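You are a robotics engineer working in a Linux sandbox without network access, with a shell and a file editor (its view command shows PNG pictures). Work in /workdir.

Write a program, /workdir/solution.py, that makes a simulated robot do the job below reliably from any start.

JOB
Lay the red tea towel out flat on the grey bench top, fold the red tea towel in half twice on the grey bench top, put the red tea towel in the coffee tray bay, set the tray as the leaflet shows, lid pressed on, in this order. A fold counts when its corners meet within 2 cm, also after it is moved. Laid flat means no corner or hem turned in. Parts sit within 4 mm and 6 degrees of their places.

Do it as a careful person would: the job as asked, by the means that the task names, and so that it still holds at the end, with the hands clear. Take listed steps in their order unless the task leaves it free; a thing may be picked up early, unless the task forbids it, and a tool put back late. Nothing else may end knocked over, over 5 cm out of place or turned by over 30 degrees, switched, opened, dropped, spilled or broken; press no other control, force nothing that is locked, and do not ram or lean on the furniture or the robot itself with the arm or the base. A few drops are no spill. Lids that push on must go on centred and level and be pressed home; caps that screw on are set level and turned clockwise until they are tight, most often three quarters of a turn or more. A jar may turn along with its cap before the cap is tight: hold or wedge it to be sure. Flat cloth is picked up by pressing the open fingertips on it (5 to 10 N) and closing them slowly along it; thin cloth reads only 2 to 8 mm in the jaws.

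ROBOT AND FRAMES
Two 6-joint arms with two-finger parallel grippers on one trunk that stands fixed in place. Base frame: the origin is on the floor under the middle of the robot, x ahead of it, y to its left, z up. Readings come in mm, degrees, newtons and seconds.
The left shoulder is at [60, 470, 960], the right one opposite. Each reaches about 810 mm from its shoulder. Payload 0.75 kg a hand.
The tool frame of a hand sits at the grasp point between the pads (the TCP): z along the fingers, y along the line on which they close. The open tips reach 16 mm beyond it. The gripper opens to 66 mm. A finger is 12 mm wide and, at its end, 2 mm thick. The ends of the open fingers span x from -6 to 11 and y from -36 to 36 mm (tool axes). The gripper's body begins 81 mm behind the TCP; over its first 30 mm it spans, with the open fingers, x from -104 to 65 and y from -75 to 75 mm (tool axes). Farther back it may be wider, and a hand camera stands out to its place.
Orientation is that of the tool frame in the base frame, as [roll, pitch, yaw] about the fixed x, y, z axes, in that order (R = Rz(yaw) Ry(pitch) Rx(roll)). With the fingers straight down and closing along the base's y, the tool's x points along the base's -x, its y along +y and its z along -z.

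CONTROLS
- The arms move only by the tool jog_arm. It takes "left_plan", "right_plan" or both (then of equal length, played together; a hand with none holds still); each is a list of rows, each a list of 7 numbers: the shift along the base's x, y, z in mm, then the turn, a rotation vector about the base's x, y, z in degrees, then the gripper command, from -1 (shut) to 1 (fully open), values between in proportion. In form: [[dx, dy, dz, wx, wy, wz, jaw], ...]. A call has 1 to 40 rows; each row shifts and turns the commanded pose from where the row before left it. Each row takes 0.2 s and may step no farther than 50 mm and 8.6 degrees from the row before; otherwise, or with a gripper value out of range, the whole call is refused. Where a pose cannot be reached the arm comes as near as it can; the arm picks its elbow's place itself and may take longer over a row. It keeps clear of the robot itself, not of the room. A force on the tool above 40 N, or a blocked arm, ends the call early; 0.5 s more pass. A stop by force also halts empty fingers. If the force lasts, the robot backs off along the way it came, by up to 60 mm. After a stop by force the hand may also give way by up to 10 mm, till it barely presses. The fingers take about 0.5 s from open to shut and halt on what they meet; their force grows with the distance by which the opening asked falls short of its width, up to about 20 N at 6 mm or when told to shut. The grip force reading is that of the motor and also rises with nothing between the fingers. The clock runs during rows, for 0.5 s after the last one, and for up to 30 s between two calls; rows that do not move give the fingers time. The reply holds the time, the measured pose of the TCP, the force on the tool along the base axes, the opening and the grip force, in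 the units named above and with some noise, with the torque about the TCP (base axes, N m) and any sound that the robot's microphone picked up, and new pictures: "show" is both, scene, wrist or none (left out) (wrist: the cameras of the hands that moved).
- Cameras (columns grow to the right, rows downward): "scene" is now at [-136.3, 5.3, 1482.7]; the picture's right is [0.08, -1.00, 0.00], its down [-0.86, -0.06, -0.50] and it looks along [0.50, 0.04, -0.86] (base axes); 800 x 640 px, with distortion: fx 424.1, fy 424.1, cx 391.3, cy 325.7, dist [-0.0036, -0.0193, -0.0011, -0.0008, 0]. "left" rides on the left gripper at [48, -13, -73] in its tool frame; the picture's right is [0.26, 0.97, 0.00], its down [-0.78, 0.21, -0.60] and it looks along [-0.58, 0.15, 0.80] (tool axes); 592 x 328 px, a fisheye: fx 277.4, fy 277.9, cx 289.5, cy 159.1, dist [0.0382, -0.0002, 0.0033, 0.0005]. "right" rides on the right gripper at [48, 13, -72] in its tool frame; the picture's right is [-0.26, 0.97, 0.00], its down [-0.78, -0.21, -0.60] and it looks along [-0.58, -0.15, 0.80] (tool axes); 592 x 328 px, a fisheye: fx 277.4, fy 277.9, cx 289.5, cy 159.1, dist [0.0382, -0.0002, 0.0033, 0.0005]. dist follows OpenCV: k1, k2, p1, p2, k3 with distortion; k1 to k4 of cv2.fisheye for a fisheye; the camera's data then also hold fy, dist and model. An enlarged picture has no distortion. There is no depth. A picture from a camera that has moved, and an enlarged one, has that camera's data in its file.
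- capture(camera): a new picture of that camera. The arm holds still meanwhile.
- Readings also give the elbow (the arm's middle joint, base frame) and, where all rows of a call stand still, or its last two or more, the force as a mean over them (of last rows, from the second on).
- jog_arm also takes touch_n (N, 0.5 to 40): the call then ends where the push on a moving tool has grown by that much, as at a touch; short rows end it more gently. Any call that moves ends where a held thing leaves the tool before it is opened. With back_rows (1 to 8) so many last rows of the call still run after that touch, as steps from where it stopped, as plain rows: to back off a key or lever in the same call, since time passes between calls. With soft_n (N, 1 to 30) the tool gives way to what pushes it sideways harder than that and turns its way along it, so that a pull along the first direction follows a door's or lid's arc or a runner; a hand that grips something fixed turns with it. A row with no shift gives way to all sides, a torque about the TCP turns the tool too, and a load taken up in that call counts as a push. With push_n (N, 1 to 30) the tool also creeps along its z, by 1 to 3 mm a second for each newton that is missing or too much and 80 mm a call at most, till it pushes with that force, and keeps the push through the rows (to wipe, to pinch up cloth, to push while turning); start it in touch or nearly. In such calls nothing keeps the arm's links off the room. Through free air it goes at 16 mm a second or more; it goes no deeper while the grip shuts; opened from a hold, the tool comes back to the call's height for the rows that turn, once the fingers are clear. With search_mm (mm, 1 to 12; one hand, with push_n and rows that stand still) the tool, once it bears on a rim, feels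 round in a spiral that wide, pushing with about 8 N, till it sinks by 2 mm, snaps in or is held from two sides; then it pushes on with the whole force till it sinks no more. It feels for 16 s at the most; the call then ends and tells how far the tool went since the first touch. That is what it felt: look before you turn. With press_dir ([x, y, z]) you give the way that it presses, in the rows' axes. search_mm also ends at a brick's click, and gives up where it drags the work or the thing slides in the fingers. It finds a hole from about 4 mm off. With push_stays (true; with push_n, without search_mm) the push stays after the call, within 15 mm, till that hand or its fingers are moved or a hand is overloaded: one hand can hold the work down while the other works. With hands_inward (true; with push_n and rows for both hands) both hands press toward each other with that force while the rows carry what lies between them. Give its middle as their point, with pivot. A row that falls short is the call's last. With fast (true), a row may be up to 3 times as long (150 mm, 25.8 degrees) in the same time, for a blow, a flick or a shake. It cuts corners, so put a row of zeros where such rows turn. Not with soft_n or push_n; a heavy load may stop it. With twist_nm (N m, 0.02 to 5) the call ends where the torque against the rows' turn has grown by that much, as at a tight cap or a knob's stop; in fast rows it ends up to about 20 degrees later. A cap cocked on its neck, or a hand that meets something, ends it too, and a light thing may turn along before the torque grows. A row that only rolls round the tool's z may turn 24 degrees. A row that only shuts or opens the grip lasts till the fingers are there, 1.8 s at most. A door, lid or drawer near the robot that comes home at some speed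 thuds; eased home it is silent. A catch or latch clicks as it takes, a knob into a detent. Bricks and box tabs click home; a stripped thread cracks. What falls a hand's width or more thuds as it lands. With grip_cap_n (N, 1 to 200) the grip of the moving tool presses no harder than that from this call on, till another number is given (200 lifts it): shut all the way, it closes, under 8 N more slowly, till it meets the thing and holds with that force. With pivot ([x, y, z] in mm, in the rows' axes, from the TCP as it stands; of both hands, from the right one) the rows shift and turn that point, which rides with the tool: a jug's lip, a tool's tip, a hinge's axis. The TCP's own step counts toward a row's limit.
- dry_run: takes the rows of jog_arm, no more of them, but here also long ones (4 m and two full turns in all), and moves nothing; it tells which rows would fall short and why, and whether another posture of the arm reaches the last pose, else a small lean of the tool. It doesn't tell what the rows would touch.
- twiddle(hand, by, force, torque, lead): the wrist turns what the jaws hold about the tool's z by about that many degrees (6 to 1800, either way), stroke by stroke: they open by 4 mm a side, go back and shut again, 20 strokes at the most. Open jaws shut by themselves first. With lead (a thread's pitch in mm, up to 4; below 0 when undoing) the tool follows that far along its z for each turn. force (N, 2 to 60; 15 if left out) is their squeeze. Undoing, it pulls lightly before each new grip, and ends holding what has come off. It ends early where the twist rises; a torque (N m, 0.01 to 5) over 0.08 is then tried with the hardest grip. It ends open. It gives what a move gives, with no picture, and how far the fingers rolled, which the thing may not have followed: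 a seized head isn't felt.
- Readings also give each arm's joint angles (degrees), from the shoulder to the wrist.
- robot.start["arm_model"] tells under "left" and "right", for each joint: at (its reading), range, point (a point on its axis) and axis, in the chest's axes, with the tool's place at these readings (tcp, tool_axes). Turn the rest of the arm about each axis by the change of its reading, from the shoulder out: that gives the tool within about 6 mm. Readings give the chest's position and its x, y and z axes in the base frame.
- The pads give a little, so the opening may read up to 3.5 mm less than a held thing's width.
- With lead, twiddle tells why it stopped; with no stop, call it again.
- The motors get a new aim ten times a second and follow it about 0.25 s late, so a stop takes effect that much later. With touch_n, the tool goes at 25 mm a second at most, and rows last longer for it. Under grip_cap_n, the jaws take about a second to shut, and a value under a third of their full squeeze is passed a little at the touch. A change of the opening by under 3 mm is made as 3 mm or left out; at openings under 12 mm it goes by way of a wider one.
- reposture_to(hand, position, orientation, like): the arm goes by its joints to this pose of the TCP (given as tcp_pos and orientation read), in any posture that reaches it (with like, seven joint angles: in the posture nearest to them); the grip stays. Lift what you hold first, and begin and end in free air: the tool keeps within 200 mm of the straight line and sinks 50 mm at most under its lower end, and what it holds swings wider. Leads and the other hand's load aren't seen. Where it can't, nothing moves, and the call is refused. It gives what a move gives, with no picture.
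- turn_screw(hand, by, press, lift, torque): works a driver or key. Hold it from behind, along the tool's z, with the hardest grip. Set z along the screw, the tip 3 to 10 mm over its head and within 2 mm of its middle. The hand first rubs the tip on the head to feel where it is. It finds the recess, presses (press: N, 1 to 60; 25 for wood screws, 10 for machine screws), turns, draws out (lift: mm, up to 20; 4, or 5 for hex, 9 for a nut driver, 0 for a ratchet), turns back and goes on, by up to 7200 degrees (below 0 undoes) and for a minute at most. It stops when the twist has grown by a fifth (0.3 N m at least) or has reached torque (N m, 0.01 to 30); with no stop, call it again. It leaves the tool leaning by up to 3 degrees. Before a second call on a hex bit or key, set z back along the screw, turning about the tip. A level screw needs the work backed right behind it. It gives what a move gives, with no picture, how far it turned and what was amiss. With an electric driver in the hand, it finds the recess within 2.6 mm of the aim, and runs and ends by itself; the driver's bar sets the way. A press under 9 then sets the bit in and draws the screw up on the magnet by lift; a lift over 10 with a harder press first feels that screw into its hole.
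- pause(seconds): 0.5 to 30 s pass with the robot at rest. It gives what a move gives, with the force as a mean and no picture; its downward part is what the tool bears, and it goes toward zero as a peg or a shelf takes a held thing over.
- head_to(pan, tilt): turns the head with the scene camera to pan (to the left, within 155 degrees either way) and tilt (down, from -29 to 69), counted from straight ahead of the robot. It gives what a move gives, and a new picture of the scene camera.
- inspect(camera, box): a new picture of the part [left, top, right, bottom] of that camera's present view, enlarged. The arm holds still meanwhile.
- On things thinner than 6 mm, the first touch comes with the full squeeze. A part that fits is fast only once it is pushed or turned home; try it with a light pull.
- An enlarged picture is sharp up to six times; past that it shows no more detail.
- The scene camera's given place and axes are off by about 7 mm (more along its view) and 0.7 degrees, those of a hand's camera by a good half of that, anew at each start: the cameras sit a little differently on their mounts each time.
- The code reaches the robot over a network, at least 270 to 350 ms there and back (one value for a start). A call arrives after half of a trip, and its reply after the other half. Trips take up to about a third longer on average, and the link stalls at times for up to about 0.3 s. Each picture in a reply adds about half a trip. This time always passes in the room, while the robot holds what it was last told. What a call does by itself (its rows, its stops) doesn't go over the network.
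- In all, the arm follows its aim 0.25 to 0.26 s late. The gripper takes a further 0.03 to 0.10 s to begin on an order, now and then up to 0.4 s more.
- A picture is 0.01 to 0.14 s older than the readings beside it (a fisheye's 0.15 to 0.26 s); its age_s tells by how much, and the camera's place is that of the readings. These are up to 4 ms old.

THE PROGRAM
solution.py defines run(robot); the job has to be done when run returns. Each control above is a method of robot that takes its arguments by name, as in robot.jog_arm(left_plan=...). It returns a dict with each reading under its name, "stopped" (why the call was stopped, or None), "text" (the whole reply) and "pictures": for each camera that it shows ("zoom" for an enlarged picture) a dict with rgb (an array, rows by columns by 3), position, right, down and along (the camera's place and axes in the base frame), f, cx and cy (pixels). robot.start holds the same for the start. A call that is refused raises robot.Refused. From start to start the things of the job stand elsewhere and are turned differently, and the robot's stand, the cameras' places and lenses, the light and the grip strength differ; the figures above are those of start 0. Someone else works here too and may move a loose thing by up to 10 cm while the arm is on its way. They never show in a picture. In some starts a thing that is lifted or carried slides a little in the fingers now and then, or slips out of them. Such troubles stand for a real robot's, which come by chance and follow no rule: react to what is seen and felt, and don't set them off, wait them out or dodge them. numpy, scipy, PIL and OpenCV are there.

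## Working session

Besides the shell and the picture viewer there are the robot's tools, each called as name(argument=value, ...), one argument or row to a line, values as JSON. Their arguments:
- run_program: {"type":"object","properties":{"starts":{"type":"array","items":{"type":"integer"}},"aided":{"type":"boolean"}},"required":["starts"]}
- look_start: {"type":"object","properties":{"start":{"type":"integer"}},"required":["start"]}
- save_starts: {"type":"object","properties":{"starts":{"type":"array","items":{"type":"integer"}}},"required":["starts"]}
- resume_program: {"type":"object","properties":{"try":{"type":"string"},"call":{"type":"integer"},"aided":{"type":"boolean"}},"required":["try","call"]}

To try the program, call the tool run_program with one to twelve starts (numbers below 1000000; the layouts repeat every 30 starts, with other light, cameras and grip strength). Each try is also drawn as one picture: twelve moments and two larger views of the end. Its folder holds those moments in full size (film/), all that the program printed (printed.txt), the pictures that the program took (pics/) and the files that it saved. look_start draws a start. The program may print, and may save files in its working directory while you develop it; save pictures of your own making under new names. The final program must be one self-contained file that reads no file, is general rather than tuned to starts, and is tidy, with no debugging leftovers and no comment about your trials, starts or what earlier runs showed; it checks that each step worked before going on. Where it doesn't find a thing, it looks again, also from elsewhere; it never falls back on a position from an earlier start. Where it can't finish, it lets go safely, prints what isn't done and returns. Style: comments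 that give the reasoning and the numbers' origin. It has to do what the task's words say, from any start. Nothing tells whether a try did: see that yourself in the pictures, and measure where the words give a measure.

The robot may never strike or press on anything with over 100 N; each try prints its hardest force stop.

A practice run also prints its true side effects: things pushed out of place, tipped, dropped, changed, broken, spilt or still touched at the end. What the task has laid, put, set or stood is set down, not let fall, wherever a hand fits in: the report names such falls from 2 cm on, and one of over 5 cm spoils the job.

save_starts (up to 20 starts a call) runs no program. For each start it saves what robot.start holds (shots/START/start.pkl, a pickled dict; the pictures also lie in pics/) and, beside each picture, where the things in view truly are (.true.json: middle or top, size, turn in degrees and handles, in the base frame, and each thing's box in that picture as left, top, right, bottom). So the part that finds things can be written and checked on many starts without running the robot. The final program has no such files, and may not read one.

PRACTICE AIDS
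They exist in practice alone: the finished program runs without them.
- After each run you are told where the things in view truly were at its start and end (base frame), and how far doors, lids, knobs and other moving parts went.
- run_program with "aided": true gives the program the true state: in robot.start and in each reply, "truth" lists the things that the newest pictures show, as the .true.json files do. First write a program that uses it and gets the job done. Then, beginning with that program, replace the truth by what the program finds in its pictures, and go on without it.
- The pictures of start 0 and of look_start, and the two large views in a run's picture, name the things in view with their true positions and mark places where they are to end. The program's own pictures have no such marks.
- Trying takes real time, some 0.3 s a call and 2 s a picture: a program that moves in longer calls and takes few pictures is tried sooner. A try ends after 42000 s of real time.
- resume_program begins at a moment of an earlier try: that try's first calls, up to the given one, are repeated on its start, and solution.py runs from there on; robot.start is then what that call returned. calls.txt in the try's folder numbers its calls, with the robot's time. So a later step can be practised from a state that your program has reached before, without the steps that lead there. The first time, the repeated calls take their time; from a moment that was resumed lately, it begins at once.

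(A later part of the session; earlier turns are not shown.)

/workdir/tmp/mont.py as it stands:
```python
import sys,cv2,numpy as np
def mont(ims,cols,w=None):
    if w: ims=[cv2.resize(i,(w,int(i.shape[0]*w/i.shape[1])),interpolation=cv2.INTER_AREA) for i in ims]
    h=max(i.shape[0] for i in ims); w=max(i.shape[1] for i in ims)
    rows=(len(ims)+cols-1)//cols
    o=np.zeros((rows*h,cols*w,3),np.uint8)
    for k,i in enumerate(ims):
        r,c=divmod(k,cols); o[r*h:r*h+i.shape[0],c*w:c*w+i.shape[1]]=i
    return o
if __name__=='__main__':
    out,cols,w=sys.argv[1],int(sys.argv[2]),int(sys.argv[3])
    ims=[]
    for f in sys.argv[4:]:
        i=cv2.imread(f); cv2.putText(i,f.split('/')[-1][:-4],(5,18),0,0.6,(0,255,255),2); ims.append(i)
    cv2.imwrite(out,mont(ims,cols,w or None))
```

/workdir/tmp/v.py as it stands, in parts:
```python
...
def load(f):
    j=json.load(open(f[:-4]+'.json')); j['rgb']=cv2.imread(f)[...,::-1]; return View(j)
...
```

```bash
cd /workdir/dev; cat things.py; cat fit.py
```

```text
# ---------------------------------------------------------------------------
# Finding the tray, the leaflet and the crockery
# ---------------------------------------------------------------------------

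BENCH = 740.0
PLATFORM = 200, 835     # the front edge and the top of what the robot stands on
# The tray in its own axes (x across it, y toward the bay), measured in enlarged pictures.
TRAY_HALF, TRAY_FLOOR, TRAY_RIM, RING_TOP = vec(128, 185), 745.5, 770.0, 756.0
RINGS = vec(*[(x, y, TRAY_FLOOR) for x in (77.4, 0, -77.4) for y in (-56, -134)])
BAY = vec(0, 84, TRAY_FLOOR)
TRAY_WALLS = np.concatenate([box(-128, -185, 128, 185, TRAY_RIM, 3), box(-123, -180, 123, 180, TRAY_RIM, 3),
                             *[line((-120, y, 766), (120, y, 766), 2) for y in (-12, -18)]])
TRAY_FOOT = np.concatenate([box(-123, -180, 123, 180, TRAY_FLOOR, 3),
                            *[line((-120, y, TRAY_FLOOR), (120, y, TRAY_FLOOR), 2) for y in (-12, -18)]])
RING_EDGES = np.array([np.concatenate([circle(at_height(ring, RING_TOP), r) for r in (25.3, 30.6)]) for ring in RINGS])
TRAY_EDGES = np.concatenate([TRAY_WALLS, *RING_EDGES])
# The leaflet is 420 by 300 mm and leans back by 29 degrees. Its plan of the tray is drawn at 0.245 of life size.
LEAFLET_SLOPE = axis_of(vec(28.8, 0))
SHAPES = {"blue cup": CUP, "white cup": CUP, "sugar pot": POT, "milk flask": FLASK, "lid": LID}
FOR_RINGS = ["sugar pot", "milk flask", "blue cup", "blue cup", "white cup", "white cup"]


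def standing(edges, curves):
    return lambda poses, blur: edges.support(placed(curves, poses), blur)


def search(edges, curves, poses, spread):
    """The best pose of a standing thing, and its score."""
    starts = peaks(standing(edges, curves[::2]), poses, 20, 4, 4)
    return max((refine(standing(edges, curves), start, spread) for start in starts), key=lambda r: r[1])


def on_leaflet(points):
    return BENCH * UP + points[..., :1] * LEAFLET_SLOPE + points[..., 1:2] * vec(0, 1, 0)


def on_plan(points):
    return on_leaflet(vec(66, -151.5, 0) + 0.245 * points)


LEAFLET_EDGES = np.concatenate([on_leaflet(box(0, -209, 301, 209, 0, 4)), on_leaflet(box(7, -200, 271, 200, 0, 2)),
                                on_plan(box(-128, -185, 128, 185, 0, 2))])


def colours(view, points):
    """The picture's colours at some points, as fractions of the grey of bench and paper."""
    image = cv2.GaussianBlur(view.rgb.astype(np.float32), (0, 0), 2) + 1
    pixels = image[::4, ::4].reshape(-1, 3)
    paleness = pixels.min(1)
    grey = np.median(pixels[paleness > np.percentile(paleness, 75)], 0)
    u, v = np.moveaxis(np.clip(view.pixel(points), 0, vec(*image.shape[1::-1]) - 1).astype(int), -1, 0)
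    return image[v, u] / grey


def looks_like(kind, view, tops):
    """Whether the colour just inside a vessel's mouth, or on the lid's knob, suits a kind of thing."""
    aside = {CUP: 18, POT: 18, FLASK: 9, LID: 4}[SHAPES[kind]] * unit(np.cross(UP, np.reshape(tops, (-1, 3)).mean(0) - view.position))
    seen = colours(view, np.stack([tops + aside, tops - aside]))
    r, g, b = np.moveaxis(seen.min(0) if kind == "milk flask" else seen.mean(0), -1, 0)
    if np.ndim(r)==0: _col.append(vec(r,g,b))
    plain = (b < 1.5 * r) & (r < 1.35 * b)
    return {"blue cup": b >= 1.5 * r, "white cup": plain & (g > 0.42), "sugar pot": plain & (g <= 0.42),
            "milk flask": (b < 0.5 * g) & (r < 1.45 * g), "lid": (r > 1.25 * b) & (b > 0.45 * g)}[kind]
_col=[]

def read_leaflet(view, leaflet):
    """What the plan shows in each ring. Taking the best match for all six at once allows for one being hidden."""
    plan = np.concatenate([on_plan(box(-128, -185, 128, 185, 0, 2)), *[on_plan(circle(ring, 23)) for ring in RINGS]])
    pose = refine(standing(Edges(view), plan), leaflet, [3, 3, 0.3])[0]
    seen = np.log(colours(view, placed(on_plan(RINGS), pose)))
    printed = {"sugar pot": (0.57, 0.43, 0.29), "milk flask": (0.59, 0.48, 0.24),
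               "blue cup": (0.22, 0.27, 0.42), "white cup": (0.72, 0.7, 0.65)}
    cost = np.array([[min(np.linalg.norm(c - np.log(printed[kind])), 0.8) for c in seen] for kind in FOR_RINGS])
    kinds, rings = linear_sum_assignment(cost)
    L('   plan cost',cost[kinds,rings]*10)
    return [FOR_RINGS[k] for k in np.argsort(rings)], int((cost[kinds, rings] > 0.45).sum())


class Item:
    """A piece of crockery: the middle of its top and the direction of its axis."""

    def __init__(self, kind, pose, score=0.0):
        self.kind, self.shape, self.pose, self.score = kind, SHAPES[kind], np.asarray(pose, float), score
        self.top, self.axis = self.pose[:3], axis_of(self.pose[3:])
        self.foot = self.top - self.shape.height * self.axis
        self.tilt = float(np.linalg.norm(self.pose[3:]))

    def fitted(self, edges, spread, tries=2):
        return Item(self.kind, *max((refine(self.shape.score(edges), self.pose, spread) for _ in range(tries)),
                                    key=lambda r: r[1]))

    def moved(self, top, axis):
        return Item(self.kind, [*top, *tilt_of(axis)], self.score)


def survey(view, middle, half, kinds):
    """The pieces of crockery that stand or lean within a rectangle on the bench."""
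    edges = Edges(view)
    spots = lattice(*[np.arange(m - h, m + h, 4) for m, h in zip(middle, half)])
    tilts = [vec(0, 0)] + [18 * toward(a)[:2] for a in range(0, 360, 45)]
    found = []
    for kind in kinds:
        shape = SHAPES[kind]
        tops = np.column_stack([spots, np.full(len(spots), TRAY_FLOOR + shape.height)])
        tops = tops[looks_like(kind, view, tops)]
        if len(tops):
            poses = np.vstack([np.column_stack([tops, np.tile(tilt, (len(tops), 1))]) for tilt in tilts])
            found += [Item(kind, pose).fitted(edges, [3, 3, 3, 6, 6], 1) for pose in peaks(shape.score(edges), poses, 12, 6, 2)]
    items = []
    for item in sorted(found, key=lambda item: -item.score):
        taken = [other for other in items if other.kind == item.kind]
        if (item.score > 0.28 and item.tilt < 30 and len(taken) < max(1, FOR_RINGS.count(item.kind))
                and all(dist(item.top, other.top) > 25 for other in items) and looks_like(item.kind, view, item.top)):
            items.append(item); item.col=_col[-1]
    return items
# ---------------------------------------------------------------------------
# Fitting outlines of known shapes to pictures
# ---------------------------------------------------------------------------

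RANDOM = np.random.default_rng(0)


class Edges:
    """The thin colour edges of a picture, sorted into eight directions."""

    def __init__(self, view):
        self.view = view
        image = cv2.GaussianBlur(np.log(view.rgb.astype(np.float32) + 25), (0, 0), 1.1)
        gx, gy = (cv2.Sobel(image, cv2.CV_32F, dx, 1 - dx) / 8 for dx in (1, 0))
        even, odd = (gx * gx - gy * gy).sum(2), 2 * (gx * gy).sum(2)
        strength, normal = (even * even + odd * odd) ** 0.25, np.arctan2(odd, even) / 2
        v, u = np.indices(strength.shape, np.float32)
        beside = [cv2.remap(strength, u + s * np.cos(normal), v + s * np.sin(normal), cv2.INTER_LINEAR) for s in (1, -1)]
        grain = 2 * np.percentile(strength, 40) + 0.002
        weight = (strength >= np.maximum(*beside)) * np.clip((strength - grain) / (strength + 0.015), 0, 1)
        self.layers = [weight * np.clip(1.7 - abs((normal * 8 / np.pi - k) % 8 - 4), 0, 1) for k in range(8)]
        self.blurred = {}

    def support(self, chains, blur, hidden=False):
        """For each set of curves, how well its points lie on edges that run their way, 0 to 1."""
        if blur not in self.blurred:
            self.blurred[blur] = np.vstack([np.minimum(cv2.GaussianBlur(layer.astype(np.float32), (0, 0), blur) * 2.5 * blur, 1)
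                                            for layer in self.layers])
        rows, columns = self.view.rgb.shape[:2]
        uv = self.view.pixel(chains).astype(np.float32)
        way = np.gradient(uv, axis=-2)
        layer = np.round(np.arctan2(way[..., 1], way[..., 0]) * 8 / np.pi) % 8
        inside = (uv > 2).all(-1) & (uv < (columns - 3, rows - 3)).all(-1) & np.logical_not(hidden)
        u, v = (a.reshape(len(a), -1) for a in (uv[..., 0], uv[..., 1] + rows * layer))
        found = cv2.remap(self.blurred[blur], u, v, cv2.INTER_LINEAR)
        return np.where(inside.reshape(found.shape), found, 0.15).mean(1)


def refine(score, guess, spread, blur=4):
    """The parameters that score best near a guess, and their score.

    Each round draws new ones along the steps that paid in the last, on ever less blurred edges."""
    guess, spread = np.asarray(guess, float), np.asarray(spread, float)
    mean, scatter = np.zeros(len(guess)), np.eye(len(guess))
    rounds = [b for b in (8, 4, 2, 2, 1, 1) if b <= blur for _ in range(len(guess))]
    for i, blur in enumerate(rounds):
        draws = RANDOM.multivariate_normal(mean, scatter, 120 if i else 1000)
        merit = score(guess + draws * spread, blur) - 0.003 * (draws * draws).sum(1)
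        steps = draws[np.argsort(-merit)[:15]] - mean
        mean, scatter = mean + steps.mean(0), 0.8 * steps.T @ steps / len(steps) + 0.25 * scatter
    found = guess + mean * spread
    return found, float(score(found[None], 1)[0])


def axis_of(tilt):
    """The direction that leans from the upright by the given degrees toward x and y."""
    angle = np.radians(np.linalg.norm(tilt, axis=-1, keepdims=True)) + 1e-9
    return np.concatenate([np.radians(tilt) * np.sin(angle) / angle, np.cos(angle)], -1)


def tilt_of(axis):
    return unit(axis[:2]) * np.degrees(np.arccos(np.clip(axis[2], -1, 1)))


class Shape:
    """A turned thing, described by (radius, depth below its top) in mm.

    From the side, `circles` show whole, `skirts` by their near half and `sides`, stretches of the profile,
    where the line of sight grazes them. From close above, the circles and the `deep` ones are all that shows."""

    def __init__(self, height, circles, skirts, sides, deep=()):
        self.height, self.circles, self.skirts, self.sides, self.deep = height, circles, skirts, sides, list(deep)
        self.radius = max(r for r, _ in circles + self.deep)

    def outline(self, poses, eye):
        """Its curves as seen from `eye`, for poses (top x, y, z, tilt toward x, y)."""
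        top, axis = poses[:, :3], axis_of(poses[:, 3:])
        above = ((eye - top) * axis).sum(1, keepdims=True)
        facing = eye - top - above * axis
        aside = np.linalg.norm(facing, axis=1, keepdims=True) + 1e-6
        facing = facing / aside
        t = np.linspace(0.05, 0.95, 10)
        if eye[2] < 1200:
            curves = [(r, depth, 2 * np.pi * (t + k) / 3) for r, depth in self.circles + self.deep for k in range(3)]
        else:
            curves = [(r, depth, np.pi * (t + k)) for r, depth in self.circles for k in range(2)]
            curves += [(r, depth, (2 * t - 1) * np.arccos(np.minimum(r / aside, 0.9))) for r, depth in self.skirts]
            for (r0, d0), (r1, d1) in self.sides:
                r, depth = r0 + t * (r1 - r0), d0 + t * (d1 - d0)
                grazing = np.arccos(np.clip((r - (r1 - r0) / (d1 - d0) * (above + depth)) / aside, -1, 1))
                curves += [(r, depth, grazing), (r, depth, -grazing)]
        local = np.stack([np.stack(np.broadcast_arrays(r * np.cos(a), r * np.sin(a), 0 * aside - depth), -1)
                          for r, depth, a in curves], 1)
        return top[:, None, None] + local @ np.stack([facing, np.cross(axis, facing), axis], 1)[:, None]

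    def score(self, edges):
        eye, (outer, _), (inner, _) = edges.view.position, *self.circles

        def merit(poses, blur):
            """Deeper curves get no credit where they pass behind the rim, whose strong edges would draw them."""
            curves, top, axis = self.outline(poses, eye), poses[:, None, None, :3], axis_of(poses[:, None, None, 3:])
            depth, above = ((top - curves) * axis).sum(-1), ((eye - top) * axis).sum(-1)
            crossing = np.linalg.norm(eye + (curves - eye) * (above / (above + depth))[..., None] - top, axis=-1)
            return edges.support(curves, blur, (depth > 5) & (inner - 1.2 < crossing) & (crossing < outer + 1.2))
        return merit


# Profiles measured in enlarged pictures.
CUP = Shape(58, [(26.9, 0.5), (23.9, 0.4)], [(23.7, 57.5)], [((26.9, 1), (23.6, 55))], [(20.7, 54)])
POT = Shape(62, [(25.3, 0.4), (22.5, 0.4)], [(23.9, 61)], [((25.3, 1), (24.3, 59))], [(21.3, 58)])
FLASK = Shape(75, [(18.6, 0.5), (15.7, 0.3)], [(23.1, 73.8)], [((16.6, 16), (24.3, 39)), ((24.3, 39), (23.6, 72))],
              [(20.5, 71), (24.3, 39)])
LID = Shape(29, [(8.8, 0.3), (26, 16)], [(26.3, 21.2), (9.1, 15), (23.3, 27.8)], [((9.1, 2), (9.1, 15))])


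def line(a, b, pieces=1):
    """A straight edge as curves of ten points each."""
    return np.linspace(a, b, 10 * pieces + 2)[1:-1].reshape(pieces, 10, -1)


def box(x0, y0, x1, y1, z, pieces=2):
    corners = vec((x0, y0, z), (x1, y0, z), (x1, y1, z), (x0, y1, z))
    return np.concatenate([line(a, b, pieces) for a, b in zip(corners, np.roll(corners, 1, 0))])


def circle(centre, radius):
    a = np.radians(np.arange(0, 360, 18)).reshape(2, 10)
    return centre + radius * np.stack([np.cos(a), np.sin(a), 0 * a], -1)


def placed(points, poses):
    """Points of a thing that stands on the bench, for poses (x, y, heading)."""
    poses = np.asarray(poses, float)
    x, y, a = (poses[..., k].reshape(poses.shape[:-1] + (1,) * (np.ndim(points) - 1)) for k in range(3))
    c, s, (px, py, pz) = np.cos(np.radians(a)), np.sin(np.radians(a)), np.moveaxis(np.asarray(points, float), -1, 0)
    return np.stack([x + c * px - s * py, y + s * px + c * py, pz + 0 * x], -1)


def peaks(score, poses, apart, count, blur):
    """The best of many poses, no two of them nearer than `apart`."""
    merit = np.concatenate([score(part, blur) for part in np.array_split(poses, len(poses) // 3000 + 1)])
    found = []
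    while len(found) < count and merit.max() > 0:
        found.append(poses[np.argmax(merit)])
        merit[np.hypot(*(poses - found[-1])[:, :2].T) < apart] = 0
    return found


def lattice(*ranges):
    return np.stack(np.meshgrid(*ranges), -1).reshape(-1, len(ranges)).astype(float)
```

```bash
cd /workdir; for r in 057 059 061 065 066; do echo "=== $r"; awk '/^def run\(robot\)/{c++} c==1' runs/${r}_start2/solution.py | head -40 | grep -v "^_run\|^def run"; done; cat runs/061_start2/log.txt | cut -c1-160 | head -60
```

```text
=== 057
    b=Bot(robot); l,r=b.left,b.right; b.call('capture',camera='scene')
    for a in (l,r): a.jaw=-1
    l.camera_error=vec(-2.8,1.6,-9.5,0,-.1,-.1); r.camera_error=vec(-1.6,3.7,.1,-.1,-.2,.3)
    H={l:Hem(UP,UP,UP),r:Hem(UP,UP,UP)}; sh={l:vec(0,-6,0),r:vec(0,6,0)}
    if not flip(b,H,sh,393,292,vec(450,-20,740)): return
    b.zoom(vec(400,-20,740),260); s=look(b,'folded'); L('call',_n[0])
=== 059
    b=Bot(robot); l,r=b.left,b.right; b.call('capture',camera='scene')
    s=look(b,'start'); nl,nr,fl,fr=quad(s)
    a,z=(nl+fl)/2,(nr+fr)/2; u=unit(a-z); th=35; c=vec(350,-15,742); d=dist(a,z)
    slew(b,{l:a-40*u,r:z+40*u},{l:c+(d-40)*toward(th),r:c+40*toward(th)}); park(b,l,r); s=look(b,'turned'); L('call',_n[0])
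    k=sorted(s.corners,key=lambda k:k.point@toward(th))[:2]; nl,nr=[q.point for q in sorted(k,key=lambda k:-k.point@toward(th+90))]
    u=toward(heading(nl-nr)-90)
    H={l:Hem(nl,nr-nl,u,24,32),r:Hem(nr,nl-nr,u,22,36)}
    Rs={a:leaning(down(heading(-H[a].leg)),H[a].leg,30) for a in (l,r)}
    sh=pinch2(b,H,Rs); b.zoom(vec(400,0,760),260); pt(b); L('held',sh and list(sh.values())); L('call',_n[0])
    if sh is None: return
    if not flip(b,H,{l:vec(0,0,0),r:vec(0,0,0)},dist(nl,nr)-4,392,vec(480,0,740),lean=20,h0=heading(nl-nr),lift=225): return
    b.zoom(vec(400,0,740),200); s=look(b,'folded'); L('call',_n[0])
=== 061
    b=Bot(robot); l,r=b.left,b.right; b.call('capture',camera='scene')
    for a in (l,r): a.jaw=-1
    l.camera_error=vec(-2.8,1.6,-9.5,0,-.1,-.1); r.camera_error=vec(-2.8,2.4,1.5,-.1,-.2,.3)
    H={l:Hem(UP,UP,UP,24),r:Hem(UP,UP,UP,22)}; sh={l:vec(0,-5,0),r:vec(9,-5,0)}
    if not flip2(b,H,sh,147,400,vec(280,-10,740),0,28,22,5): return
    s=look(b,'folded'); L('call',_n[0])
=== 065
    b=Bot(robot); l,r=b.left,b.right; b.call('head_to',pan=25,tilt=50); tray=vec(392,430,755)
    drag(b,l,vec(392,-8,740),vec(-15,105,0)); v=b.zoom(vec(380,90,740),240); pt(b,'dragged'); L('call',_n[0]); end,h=find_end(v,vec(475,115,740),10,150); u=toward(h); e=toward(h+90)
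    H={l:Hem(end+75*e,-e,-u,78,48)}
    sh=pinch2(b,H,thick=3,bias=0.7); b.zoom(vec(420,90,760),240); pt(b); L('call',_n[0])
    if sh is None or l.width<4: return
    R=l.R; m=flat(l.tips); bay=at_height(tray,745)+vec(0,83,0); Q=down(90)
    l.move(*[fit(l,p,R) for p in (m+830*UP-20*u,m+930*UP-90*u,m+985*UP-110*u)],step=15); b.zoom(vec(400,90,860),300); pt(b,'up'); st(l)
    l.move(*[fit(l,bay+vec(x,0,z),Q) for x,z in ((-140,240),(-140,190))],step=25); b.zoom(bay+80*UP,300); pt(b,'over')
    l.move(*[fit(l,bay+vec(x,0,z),Q) for x,z in ((-60,160),(20,105))],step=10); b.zoom(bay+40*UP,260); pt(b)
    l.move(*[fit(l,bay+vec(x,0,z),Q) for x,z in ((62,50),(74,26))],step=10); b.zoom(bay+40*UP,260); l.look(); pt(b); st(l); L('call',_n[0])
    l.grip(40); b.call('pause',seconds=.5); l.go(l.p+60*UP,step=10); l.go(l.p+vec(-50,150,150)); b.zoom(bay,200); pt(b,'end'); L('call',_n[0])
=== 066
    b=Bot(robot); l,r=b.left,b.right; b.call('head_to',pan=25,tilt=50); tray=vec(392,430,755); u=toward(23); l.jaw=-1
    R=l.R; m=flat(l.tips); bay=at_height(tray,745)+vec(0,83,0); Q=down(90)
    l.move(*[fit(l,p,R) for p in (m+830*UP-20*u,m+930*UP-90*u,m+985*UP-110*u)],step=15); b.zoom(vec(400,90,860),300); pt(b,'up'); st(l)
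    l.move(*[fit(l,bay+vec(x,0,z),Q) for x,z in ((-140,240),(-140,190))],step=25); b.zoom(bay+80*UP,300); pt(b,'over')
    l.move(*[fit(l,bay+vec(x,0,z),Q) for x,z in ((-60,160),(20,105))],step=10); b.zoom(bay+40*UP,260); pt(b)
    l.move(*[fit(l,bay+vec(x,0,z),Q) for x,z in ((62,50),(74,26))],step=10); b.zoom(bay+40*UP,260); l.look(); pt(b); st(l); L('call',_n[0])
    l.grip(16); b.call('pause',seconds=.5); l.look(); pt(b,'open'); l.go(l.p+vec(25,0,0),step=8); l.go(l.p+60*UP,step=10); l.go(l.p+vec(-50,150,150)); b.zoom(bay,200); pt(b,'end'); L('call',_n[0])
span 105.96835929614777 134.14886016174955
2  403.8 l p [255.4  50.3 908. ] F [ 0.7 -2.8  2.3] w 2.8 4.0
2  403.8 r p [256.4 -68.4 913.7] F [0.6 2.3 2.6] w 3.5 6.6
3 apex towel ([[489, -51, 743], [262, -62, 922], [258, -75, 913], [490, -51, 741]], 922.0, 0.31)
call 3
   end 0.70 [472.6  19.  740. ] 14.0
   B [190.0, 217.0] want 195.0
   g [-5. -5.] B [189. 201.] [341.9  34.3 833.2] [366.9 -70.  835.2]
6  towel ([[489, -51, 743], [378, -67, 862], [376, -80, 853], [490, -51, 741]], 862.0, 0.26)
   g [-5.   3.4] B [190. 200.] [339.9  33.8 832.9] [374.3 -67.1 834.6]
8  towel ([[489, -51, 743], [385, -64, 862], [383, -77, 852], [490, -51, 741]], 862.0, 0.26)
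   g [-5.  10.4] B [190. 200.] [340.8  32.8 835.6] [381.5 -64.4 834.3]
10  towel ([[489, -51, 743], [392, -62, 861], [391, -74, 852], [490, -51, 741]], 861.0, 0.26)
   g [-5.  17.4] B [190. 200.] [341.5  34.2 834.1] [385.6 -63.2 834.6]
12  towel ([[489, -51, 743], [397, -60, 861], [395, -73, 852], [490, -51, 741]], 861.0, 0.26)
   hand [4.1 4.1 0. ] tips [383.3  43.3 797.6]
   hand [-12.6  -3.1   0. ] tips [434.8 -49.3 795.6]
38    B [189.0, 193.0]
17  towel ([[489, -51, 743], [442, -54, 804], [440, -67, 794], [490, -51, 741]], 804.0, 0.26)
   hand [-1.  -0.2  0. ] tips [411.4  52.4 778.4]
   hand [-0.7 -1.2  0. ] tips [432.3 -55.6 776.6]
24    B [189.0, 193.0]
21  towel ([[489, -51, 743], [455, -48, 793], [453, -60, 784], [490, -51, 741]], 793.0, 0.26)
call 21
25 open towel ([[488, -51, 743], [462, -45, 792], [462, -56, 781], [489, -51, 741]], 792.0, 0.26)
26  towel ([[489, -51, 743], [500, -51, 743], [485, -57, 748], [490, -51, 741]], 764.0, 0.27)
   B [189.0, 193.0]
29 folded towel ([[489, -51, 743], [500, -51, 743], [485, -57, 748], [490, -51, 741]], 764.0, 0.27)
  area 31 [([453, 95], 105, 4), ([272, 47], 89, 3), ([305, -104], 86, 5), ([506, -54], 90, 9)]
call 29
```

```bash
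cd /workdir; grep -H "^site\|^scene\|^FLAT\|tray seen" runs/087_*/log.txt | cut -c1-190; grep -H SHEET runs/087_*/log.txt | cut -c1-170; cat b.sh tmp/cp.py tmp/v.py; python3 -c "
import json
t=json.load(open('shots/1/pics/000_scene.true.json'))
for x in (t if isinstance(t,list) else t['things']): print(x)" | cut -c1-330
```

```text
runs/087_start0/log.txt:scene [440.4  52.2   0.4  -4. ] 0.70
runs/087_start0/log.txt:site [440.4  52.2   0.4] [659.6 -27.5  -0.1] 0.49 edge 218 aside 545 near 290 middle 87
runs/087_start0/log.txt:   tray seen [422.7 589.3  -6.4] 0.71
runs/087_start0/log.txt:FLAT 136 265.4
runs/087_start1/log.txt:scene [ 489.2 -104.4   -0.5   -4.7] 0.71
runs/087_start1/log.txt:site [ 489.2 -104.4   -0.5] [ 711.  -187.1   -1.7] 0.46 edge 268 aside 545 near 293 middle 0
runs/087_start1/log.txt:   tray seen [482.7 426.   -2.9] 0.66
runs/087_start1/log.txt:FLAT 192 361.8
runs/087_start13/log.txt:scene [413.8 -43.5  -0.6  11.6] 0.72
runs/087_start13/log.txt:site [413.8 -43.5  -0.6] [ 632.9 -121.3   -2. ] 0.44 edge 236 aside 545 near 290 middle 0
runs/087_start13/log.txt:   tray seen [412.9 515.   -0.3] 0.74
runs/087_start13/log.txt:FLAT 449 882.6
runs/087_start4/log.txt:scene [460.    7.6   0.7   4.7] 0.70
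runs/087_start4/log.txt:site [460.    7.6   0.7] [699.3 -87.2  -0.3] 0.46 edge 237 aside 545 near 290 middle 43
runs/087_start4/log.txt:   tray seen [451.4 569.9  -1.8] 0.72
runs/087_start4/log.txt:FLAT 214 408.8
runs/087_start7/log.txt:scene [ 397.1 -154.1    0.3    2.2] 0.71
runs/087_start7/log.txt:site [ 397.1 -154.1    0.3] [ 623.6 -242.8   -1.2] 0.46 edge 222 aside 545 near 284 middle -21
runs/087_start7/log.txt:   tray seen [425.7 380.8   5.8] 0.76
runs/087_start7/log.txt:FLAT 124 247.8
runs/087_start9/log.txt:scene [447.5 -96.9  -0.2  10. ] 0.75
runs/087_start9/log.txt:site [447.5 -96.9  -0.2] [ 675.8 -194.1   -2.1] 0.50 edge 225 aside 545 near 290 middle 0
runs/087_start9/log.txt:   tray seen [448.7 450.3  -1.2] 0.81
runs/087_start9/log.txt:FLAT 142 266.9
runs/087_start0/log.txt:136 SHEET t=265 580,278,1 594,-106,9 302,-115,1 283,275,1 top 9 open 0.98
runs/087_start1/log.txt:141 SHEET t=264 388,226,1 301,-161,1 589,-213,9 496,166,2 top 20 open 0.82
runs/087_start1/log.txt:192 SHEET t=362 581,196,1 579,-195,2 282,-192,1 285,199,1 top 5 open 1.00
runs/087_start13/log.txt:118 SHEET t=240 503,-89,1 303,104,1 573,214,2 492,-145,24 top 32 open 0.63
runs/087_start13/log.txt:232 SHEET t=461 569,-182,1 617,181,29 409,51,17 278,-121,1 top 45 open 0.78
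runs/087_start13/log.txt:396 SHEET t=780 369,229,6 281,-153,1 501,-193,3 539,184,10 top 18 open 0.85
runs/087_start13/log.txt:449 SHEET t=883 578,195,1 587,-197,7 292,-205,1 279,189,1 top 7 open 1.00
runs/087_start4/log.txt:214 SHEET t=409 576,226,4 599,-166,3 303,-187,1 280,209,1 top 5 open 1.00
runs/087_start7/log.txt:124 SHEET t=248 295,-223,8 271,168,1 564,178,1 586,-211,7 top 8 open 0.99
runs/087_start9/log.txt:142 SHEET t=267 571,203,1 606,-184,1 315,-208,1 276,184,2 top 5 open 0.99
#!/bin/bash
cd /workdir; cat "$@" > solution.py && python3 -m py_compile solution.py && echo built
# cp.py out cols width run_start:call[:call...] -> montage of the pictures taken by those calls (capture/inspect order)
import sys,glob,re,os,subprocess
fs=[]
for a in sys.argv[3:]:
    d,*cs=a.split(':'); d='/workdir/runs/'+d
    calls=[l.split() for l in open(d+'/calls.txt')]
    shots=[int(c[0]) for c in calls if c[3] in('capture','inspect','head_to')]
    pics=[p for p in sorted(glob.glob(d+'/pics/*.png'),key=lambda p:int(os.path.basename(p).split('_')[0])) if not os.path.basename(p).startswith('000')]
    off=len(shots)-len(pics)
    for c in cs:
        k=min(range(len(shots)),key=lambda i:abs(shots[i]-int(c)))-off
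        fs.append(pics[k])
subprocess.run(['python3','/workdir/tmp/mont.py','/workdir/tmp/m.png',sys.argv[1],sys.argv[2]]+fs)
import json,glob,pickle,time,sys
src=''.join(open('/workdir/dev/'+f).read()+'\n' for f in ('core.py','fit.py','things.py','see.py')); L=print
exec(src); np.set_printoptions(precision=1,suppress=True,linewidth=170)
def load(f):
    j=json.load(open(f[:-4]+'.json')); j['rgb']=cv2.imread(f)[...,::-1]; return View(j)
def draw(v,chains,im=None,col=(0,255,0),k=1):
    im=cv2.resize(v.rgb[...,::-1].copy(),None,fx=k,fy=k,interpolation=cv2.INTER_CUBIC) if im is None else im
    for p in np.nan_to_num(v.pixel(chains).reshape(-1,2)): cv2.circle(im,tuple(int(x) for x in ((p+.5)*k-.5)*16),16,col,-1,cv2.LINE_AA,4)
    return im
def tile(ims,cols,w,out='/workdir/tmp/m.png'):
    ims=[cv2.resize(i,(w,int(w*i.shape[0]/i.shape[1])),interpolation=cv2.INTER_AREA) for i in ims]; rows=[]
    for i in range(0,len(ims),cols):
        r=ims[i:i+cols]; h=max(x.shape[0] for x in r); r=[np.pad(x,((0,h-x.shape[0]),(0,0),(0,0))) for x in r]; r+=[np.zeros((h,w,3),np.uint8)]*(cols-len(r)); rows.append(np.hstack(r))
    cv2.imwrite(out,np.vstack(rows))
SH={'espresso cup':CUP,'sugar pot':POT,'milk flask':FLASK,'sugar pot lid':LID}
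{'name': 'red tea towel', 'centre': [506.0, 326.0, 760.0], 'corners': [[548.0, 420.0, 775.0], [401.0, 370.0, 741.0], [450.0, 213.0, 775.0], [602.0, 305.0, 750.0]], 'top_z': 801.0, 'own_corners': [[509.0, 397.0, 745.0], [605.0, 336.0, 757.0], [520.0, 271.0, 787.0], [401.0, 370.0, 741.0]], 'lies_open': 0.27, 'box': [233, 377, 315,
{'name': 'grey bench top', 'top': [675.0, 10.0, 740.0], 'size': [1230.0, 790.0], 'yaw': -90.0}
{'name': 'coffee tray bay', 'top': [495.0, -17.0, 745.0], 'size': [186.0, 240.0], 'yaw': -90.0}
{'name': 'espresso cup', 'centre': [366.0, -399.0, 777.0], 'size': [54.0, 53.0, 58.0], 'yaw': -55.0, 'tilt': 0, 'foot_top_z': [748.0, 806.0], 'box': [563, 438, 595, 474]}
{'name': 'espresso cup', 'centre': [449.0, -348.0, 777.0], 'size': [54.0, 53.0, 58.0], 'yaw': -90.0, 'tilt': 0, 'foot_top_z': [748.0, 806.0], 'box': [531, 408, 560, 441]}
{'name': 'espresso cup', 'centre': [624.0, -481.0, 774.0], 'size': [54.0, 53.0, 58.0], 'yaw': -118.0, 'tilt': 15, 'foot_top_z': [737.0, 811.0], 'box': [561, 361, 590, 389]}
{'name': 'espresso cup', 'centre': [449.0, -432.0, 777.0], 'size': [54.0, 53.0, 58.0], 'yaw': -90.0, 'tilt': 0, 'foot_top_z': [748.0, 806.0], 'box': [565, 410, 596, 441]}
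{'name': 'sugar pot', 'centre': [522.0, -352.0, 779.0], 'size': [51.0, 50.0, 62.0], 'yaw': 76.0, 'tilt': 0, 'foot_top_z': [748.0, 810.0], 'box': [525, 386, 552, 416]}
{'name': 'milk flask', 'centre': [631.0, -339.0, 786.0], 'size': [49.0, 48.0, 75.0], 'yaw': -46.0, 'tilt': 0, 'foot_top_z': [748.0, 823.0], 'box': [512, 362, 521, 383]}
{'name': 'sugar pot lid', 'centre': [533.0, -432.0, 762.0], 'size': [53.0, 53.0, 29.0], 'yaw': -90.0, 'tilt': 0, 'foot_top_z': [748.0, 777.0], 'box': [555, 395, 576, 413]}
{'name': 'coffee tray', 'centre': [495.0, -100.0, 755.0], 'size': [370.0, 256.0, 30.0], 'yaw': -90.0, 'tilt': 0, 'foot_top_z': [740.0, 770.0], 'box': [361, 371, 525, 465]}
{'name': 'crockery board', 'centre': [485.0, -390.0, 744.0], 'size': [150.0, 330.0, 8.0], 'yaw': -90.0, 'tilt': 0, 'foot_top_z': [740.0, 748.0], 'box': [509, 374, 611, 487]}
```

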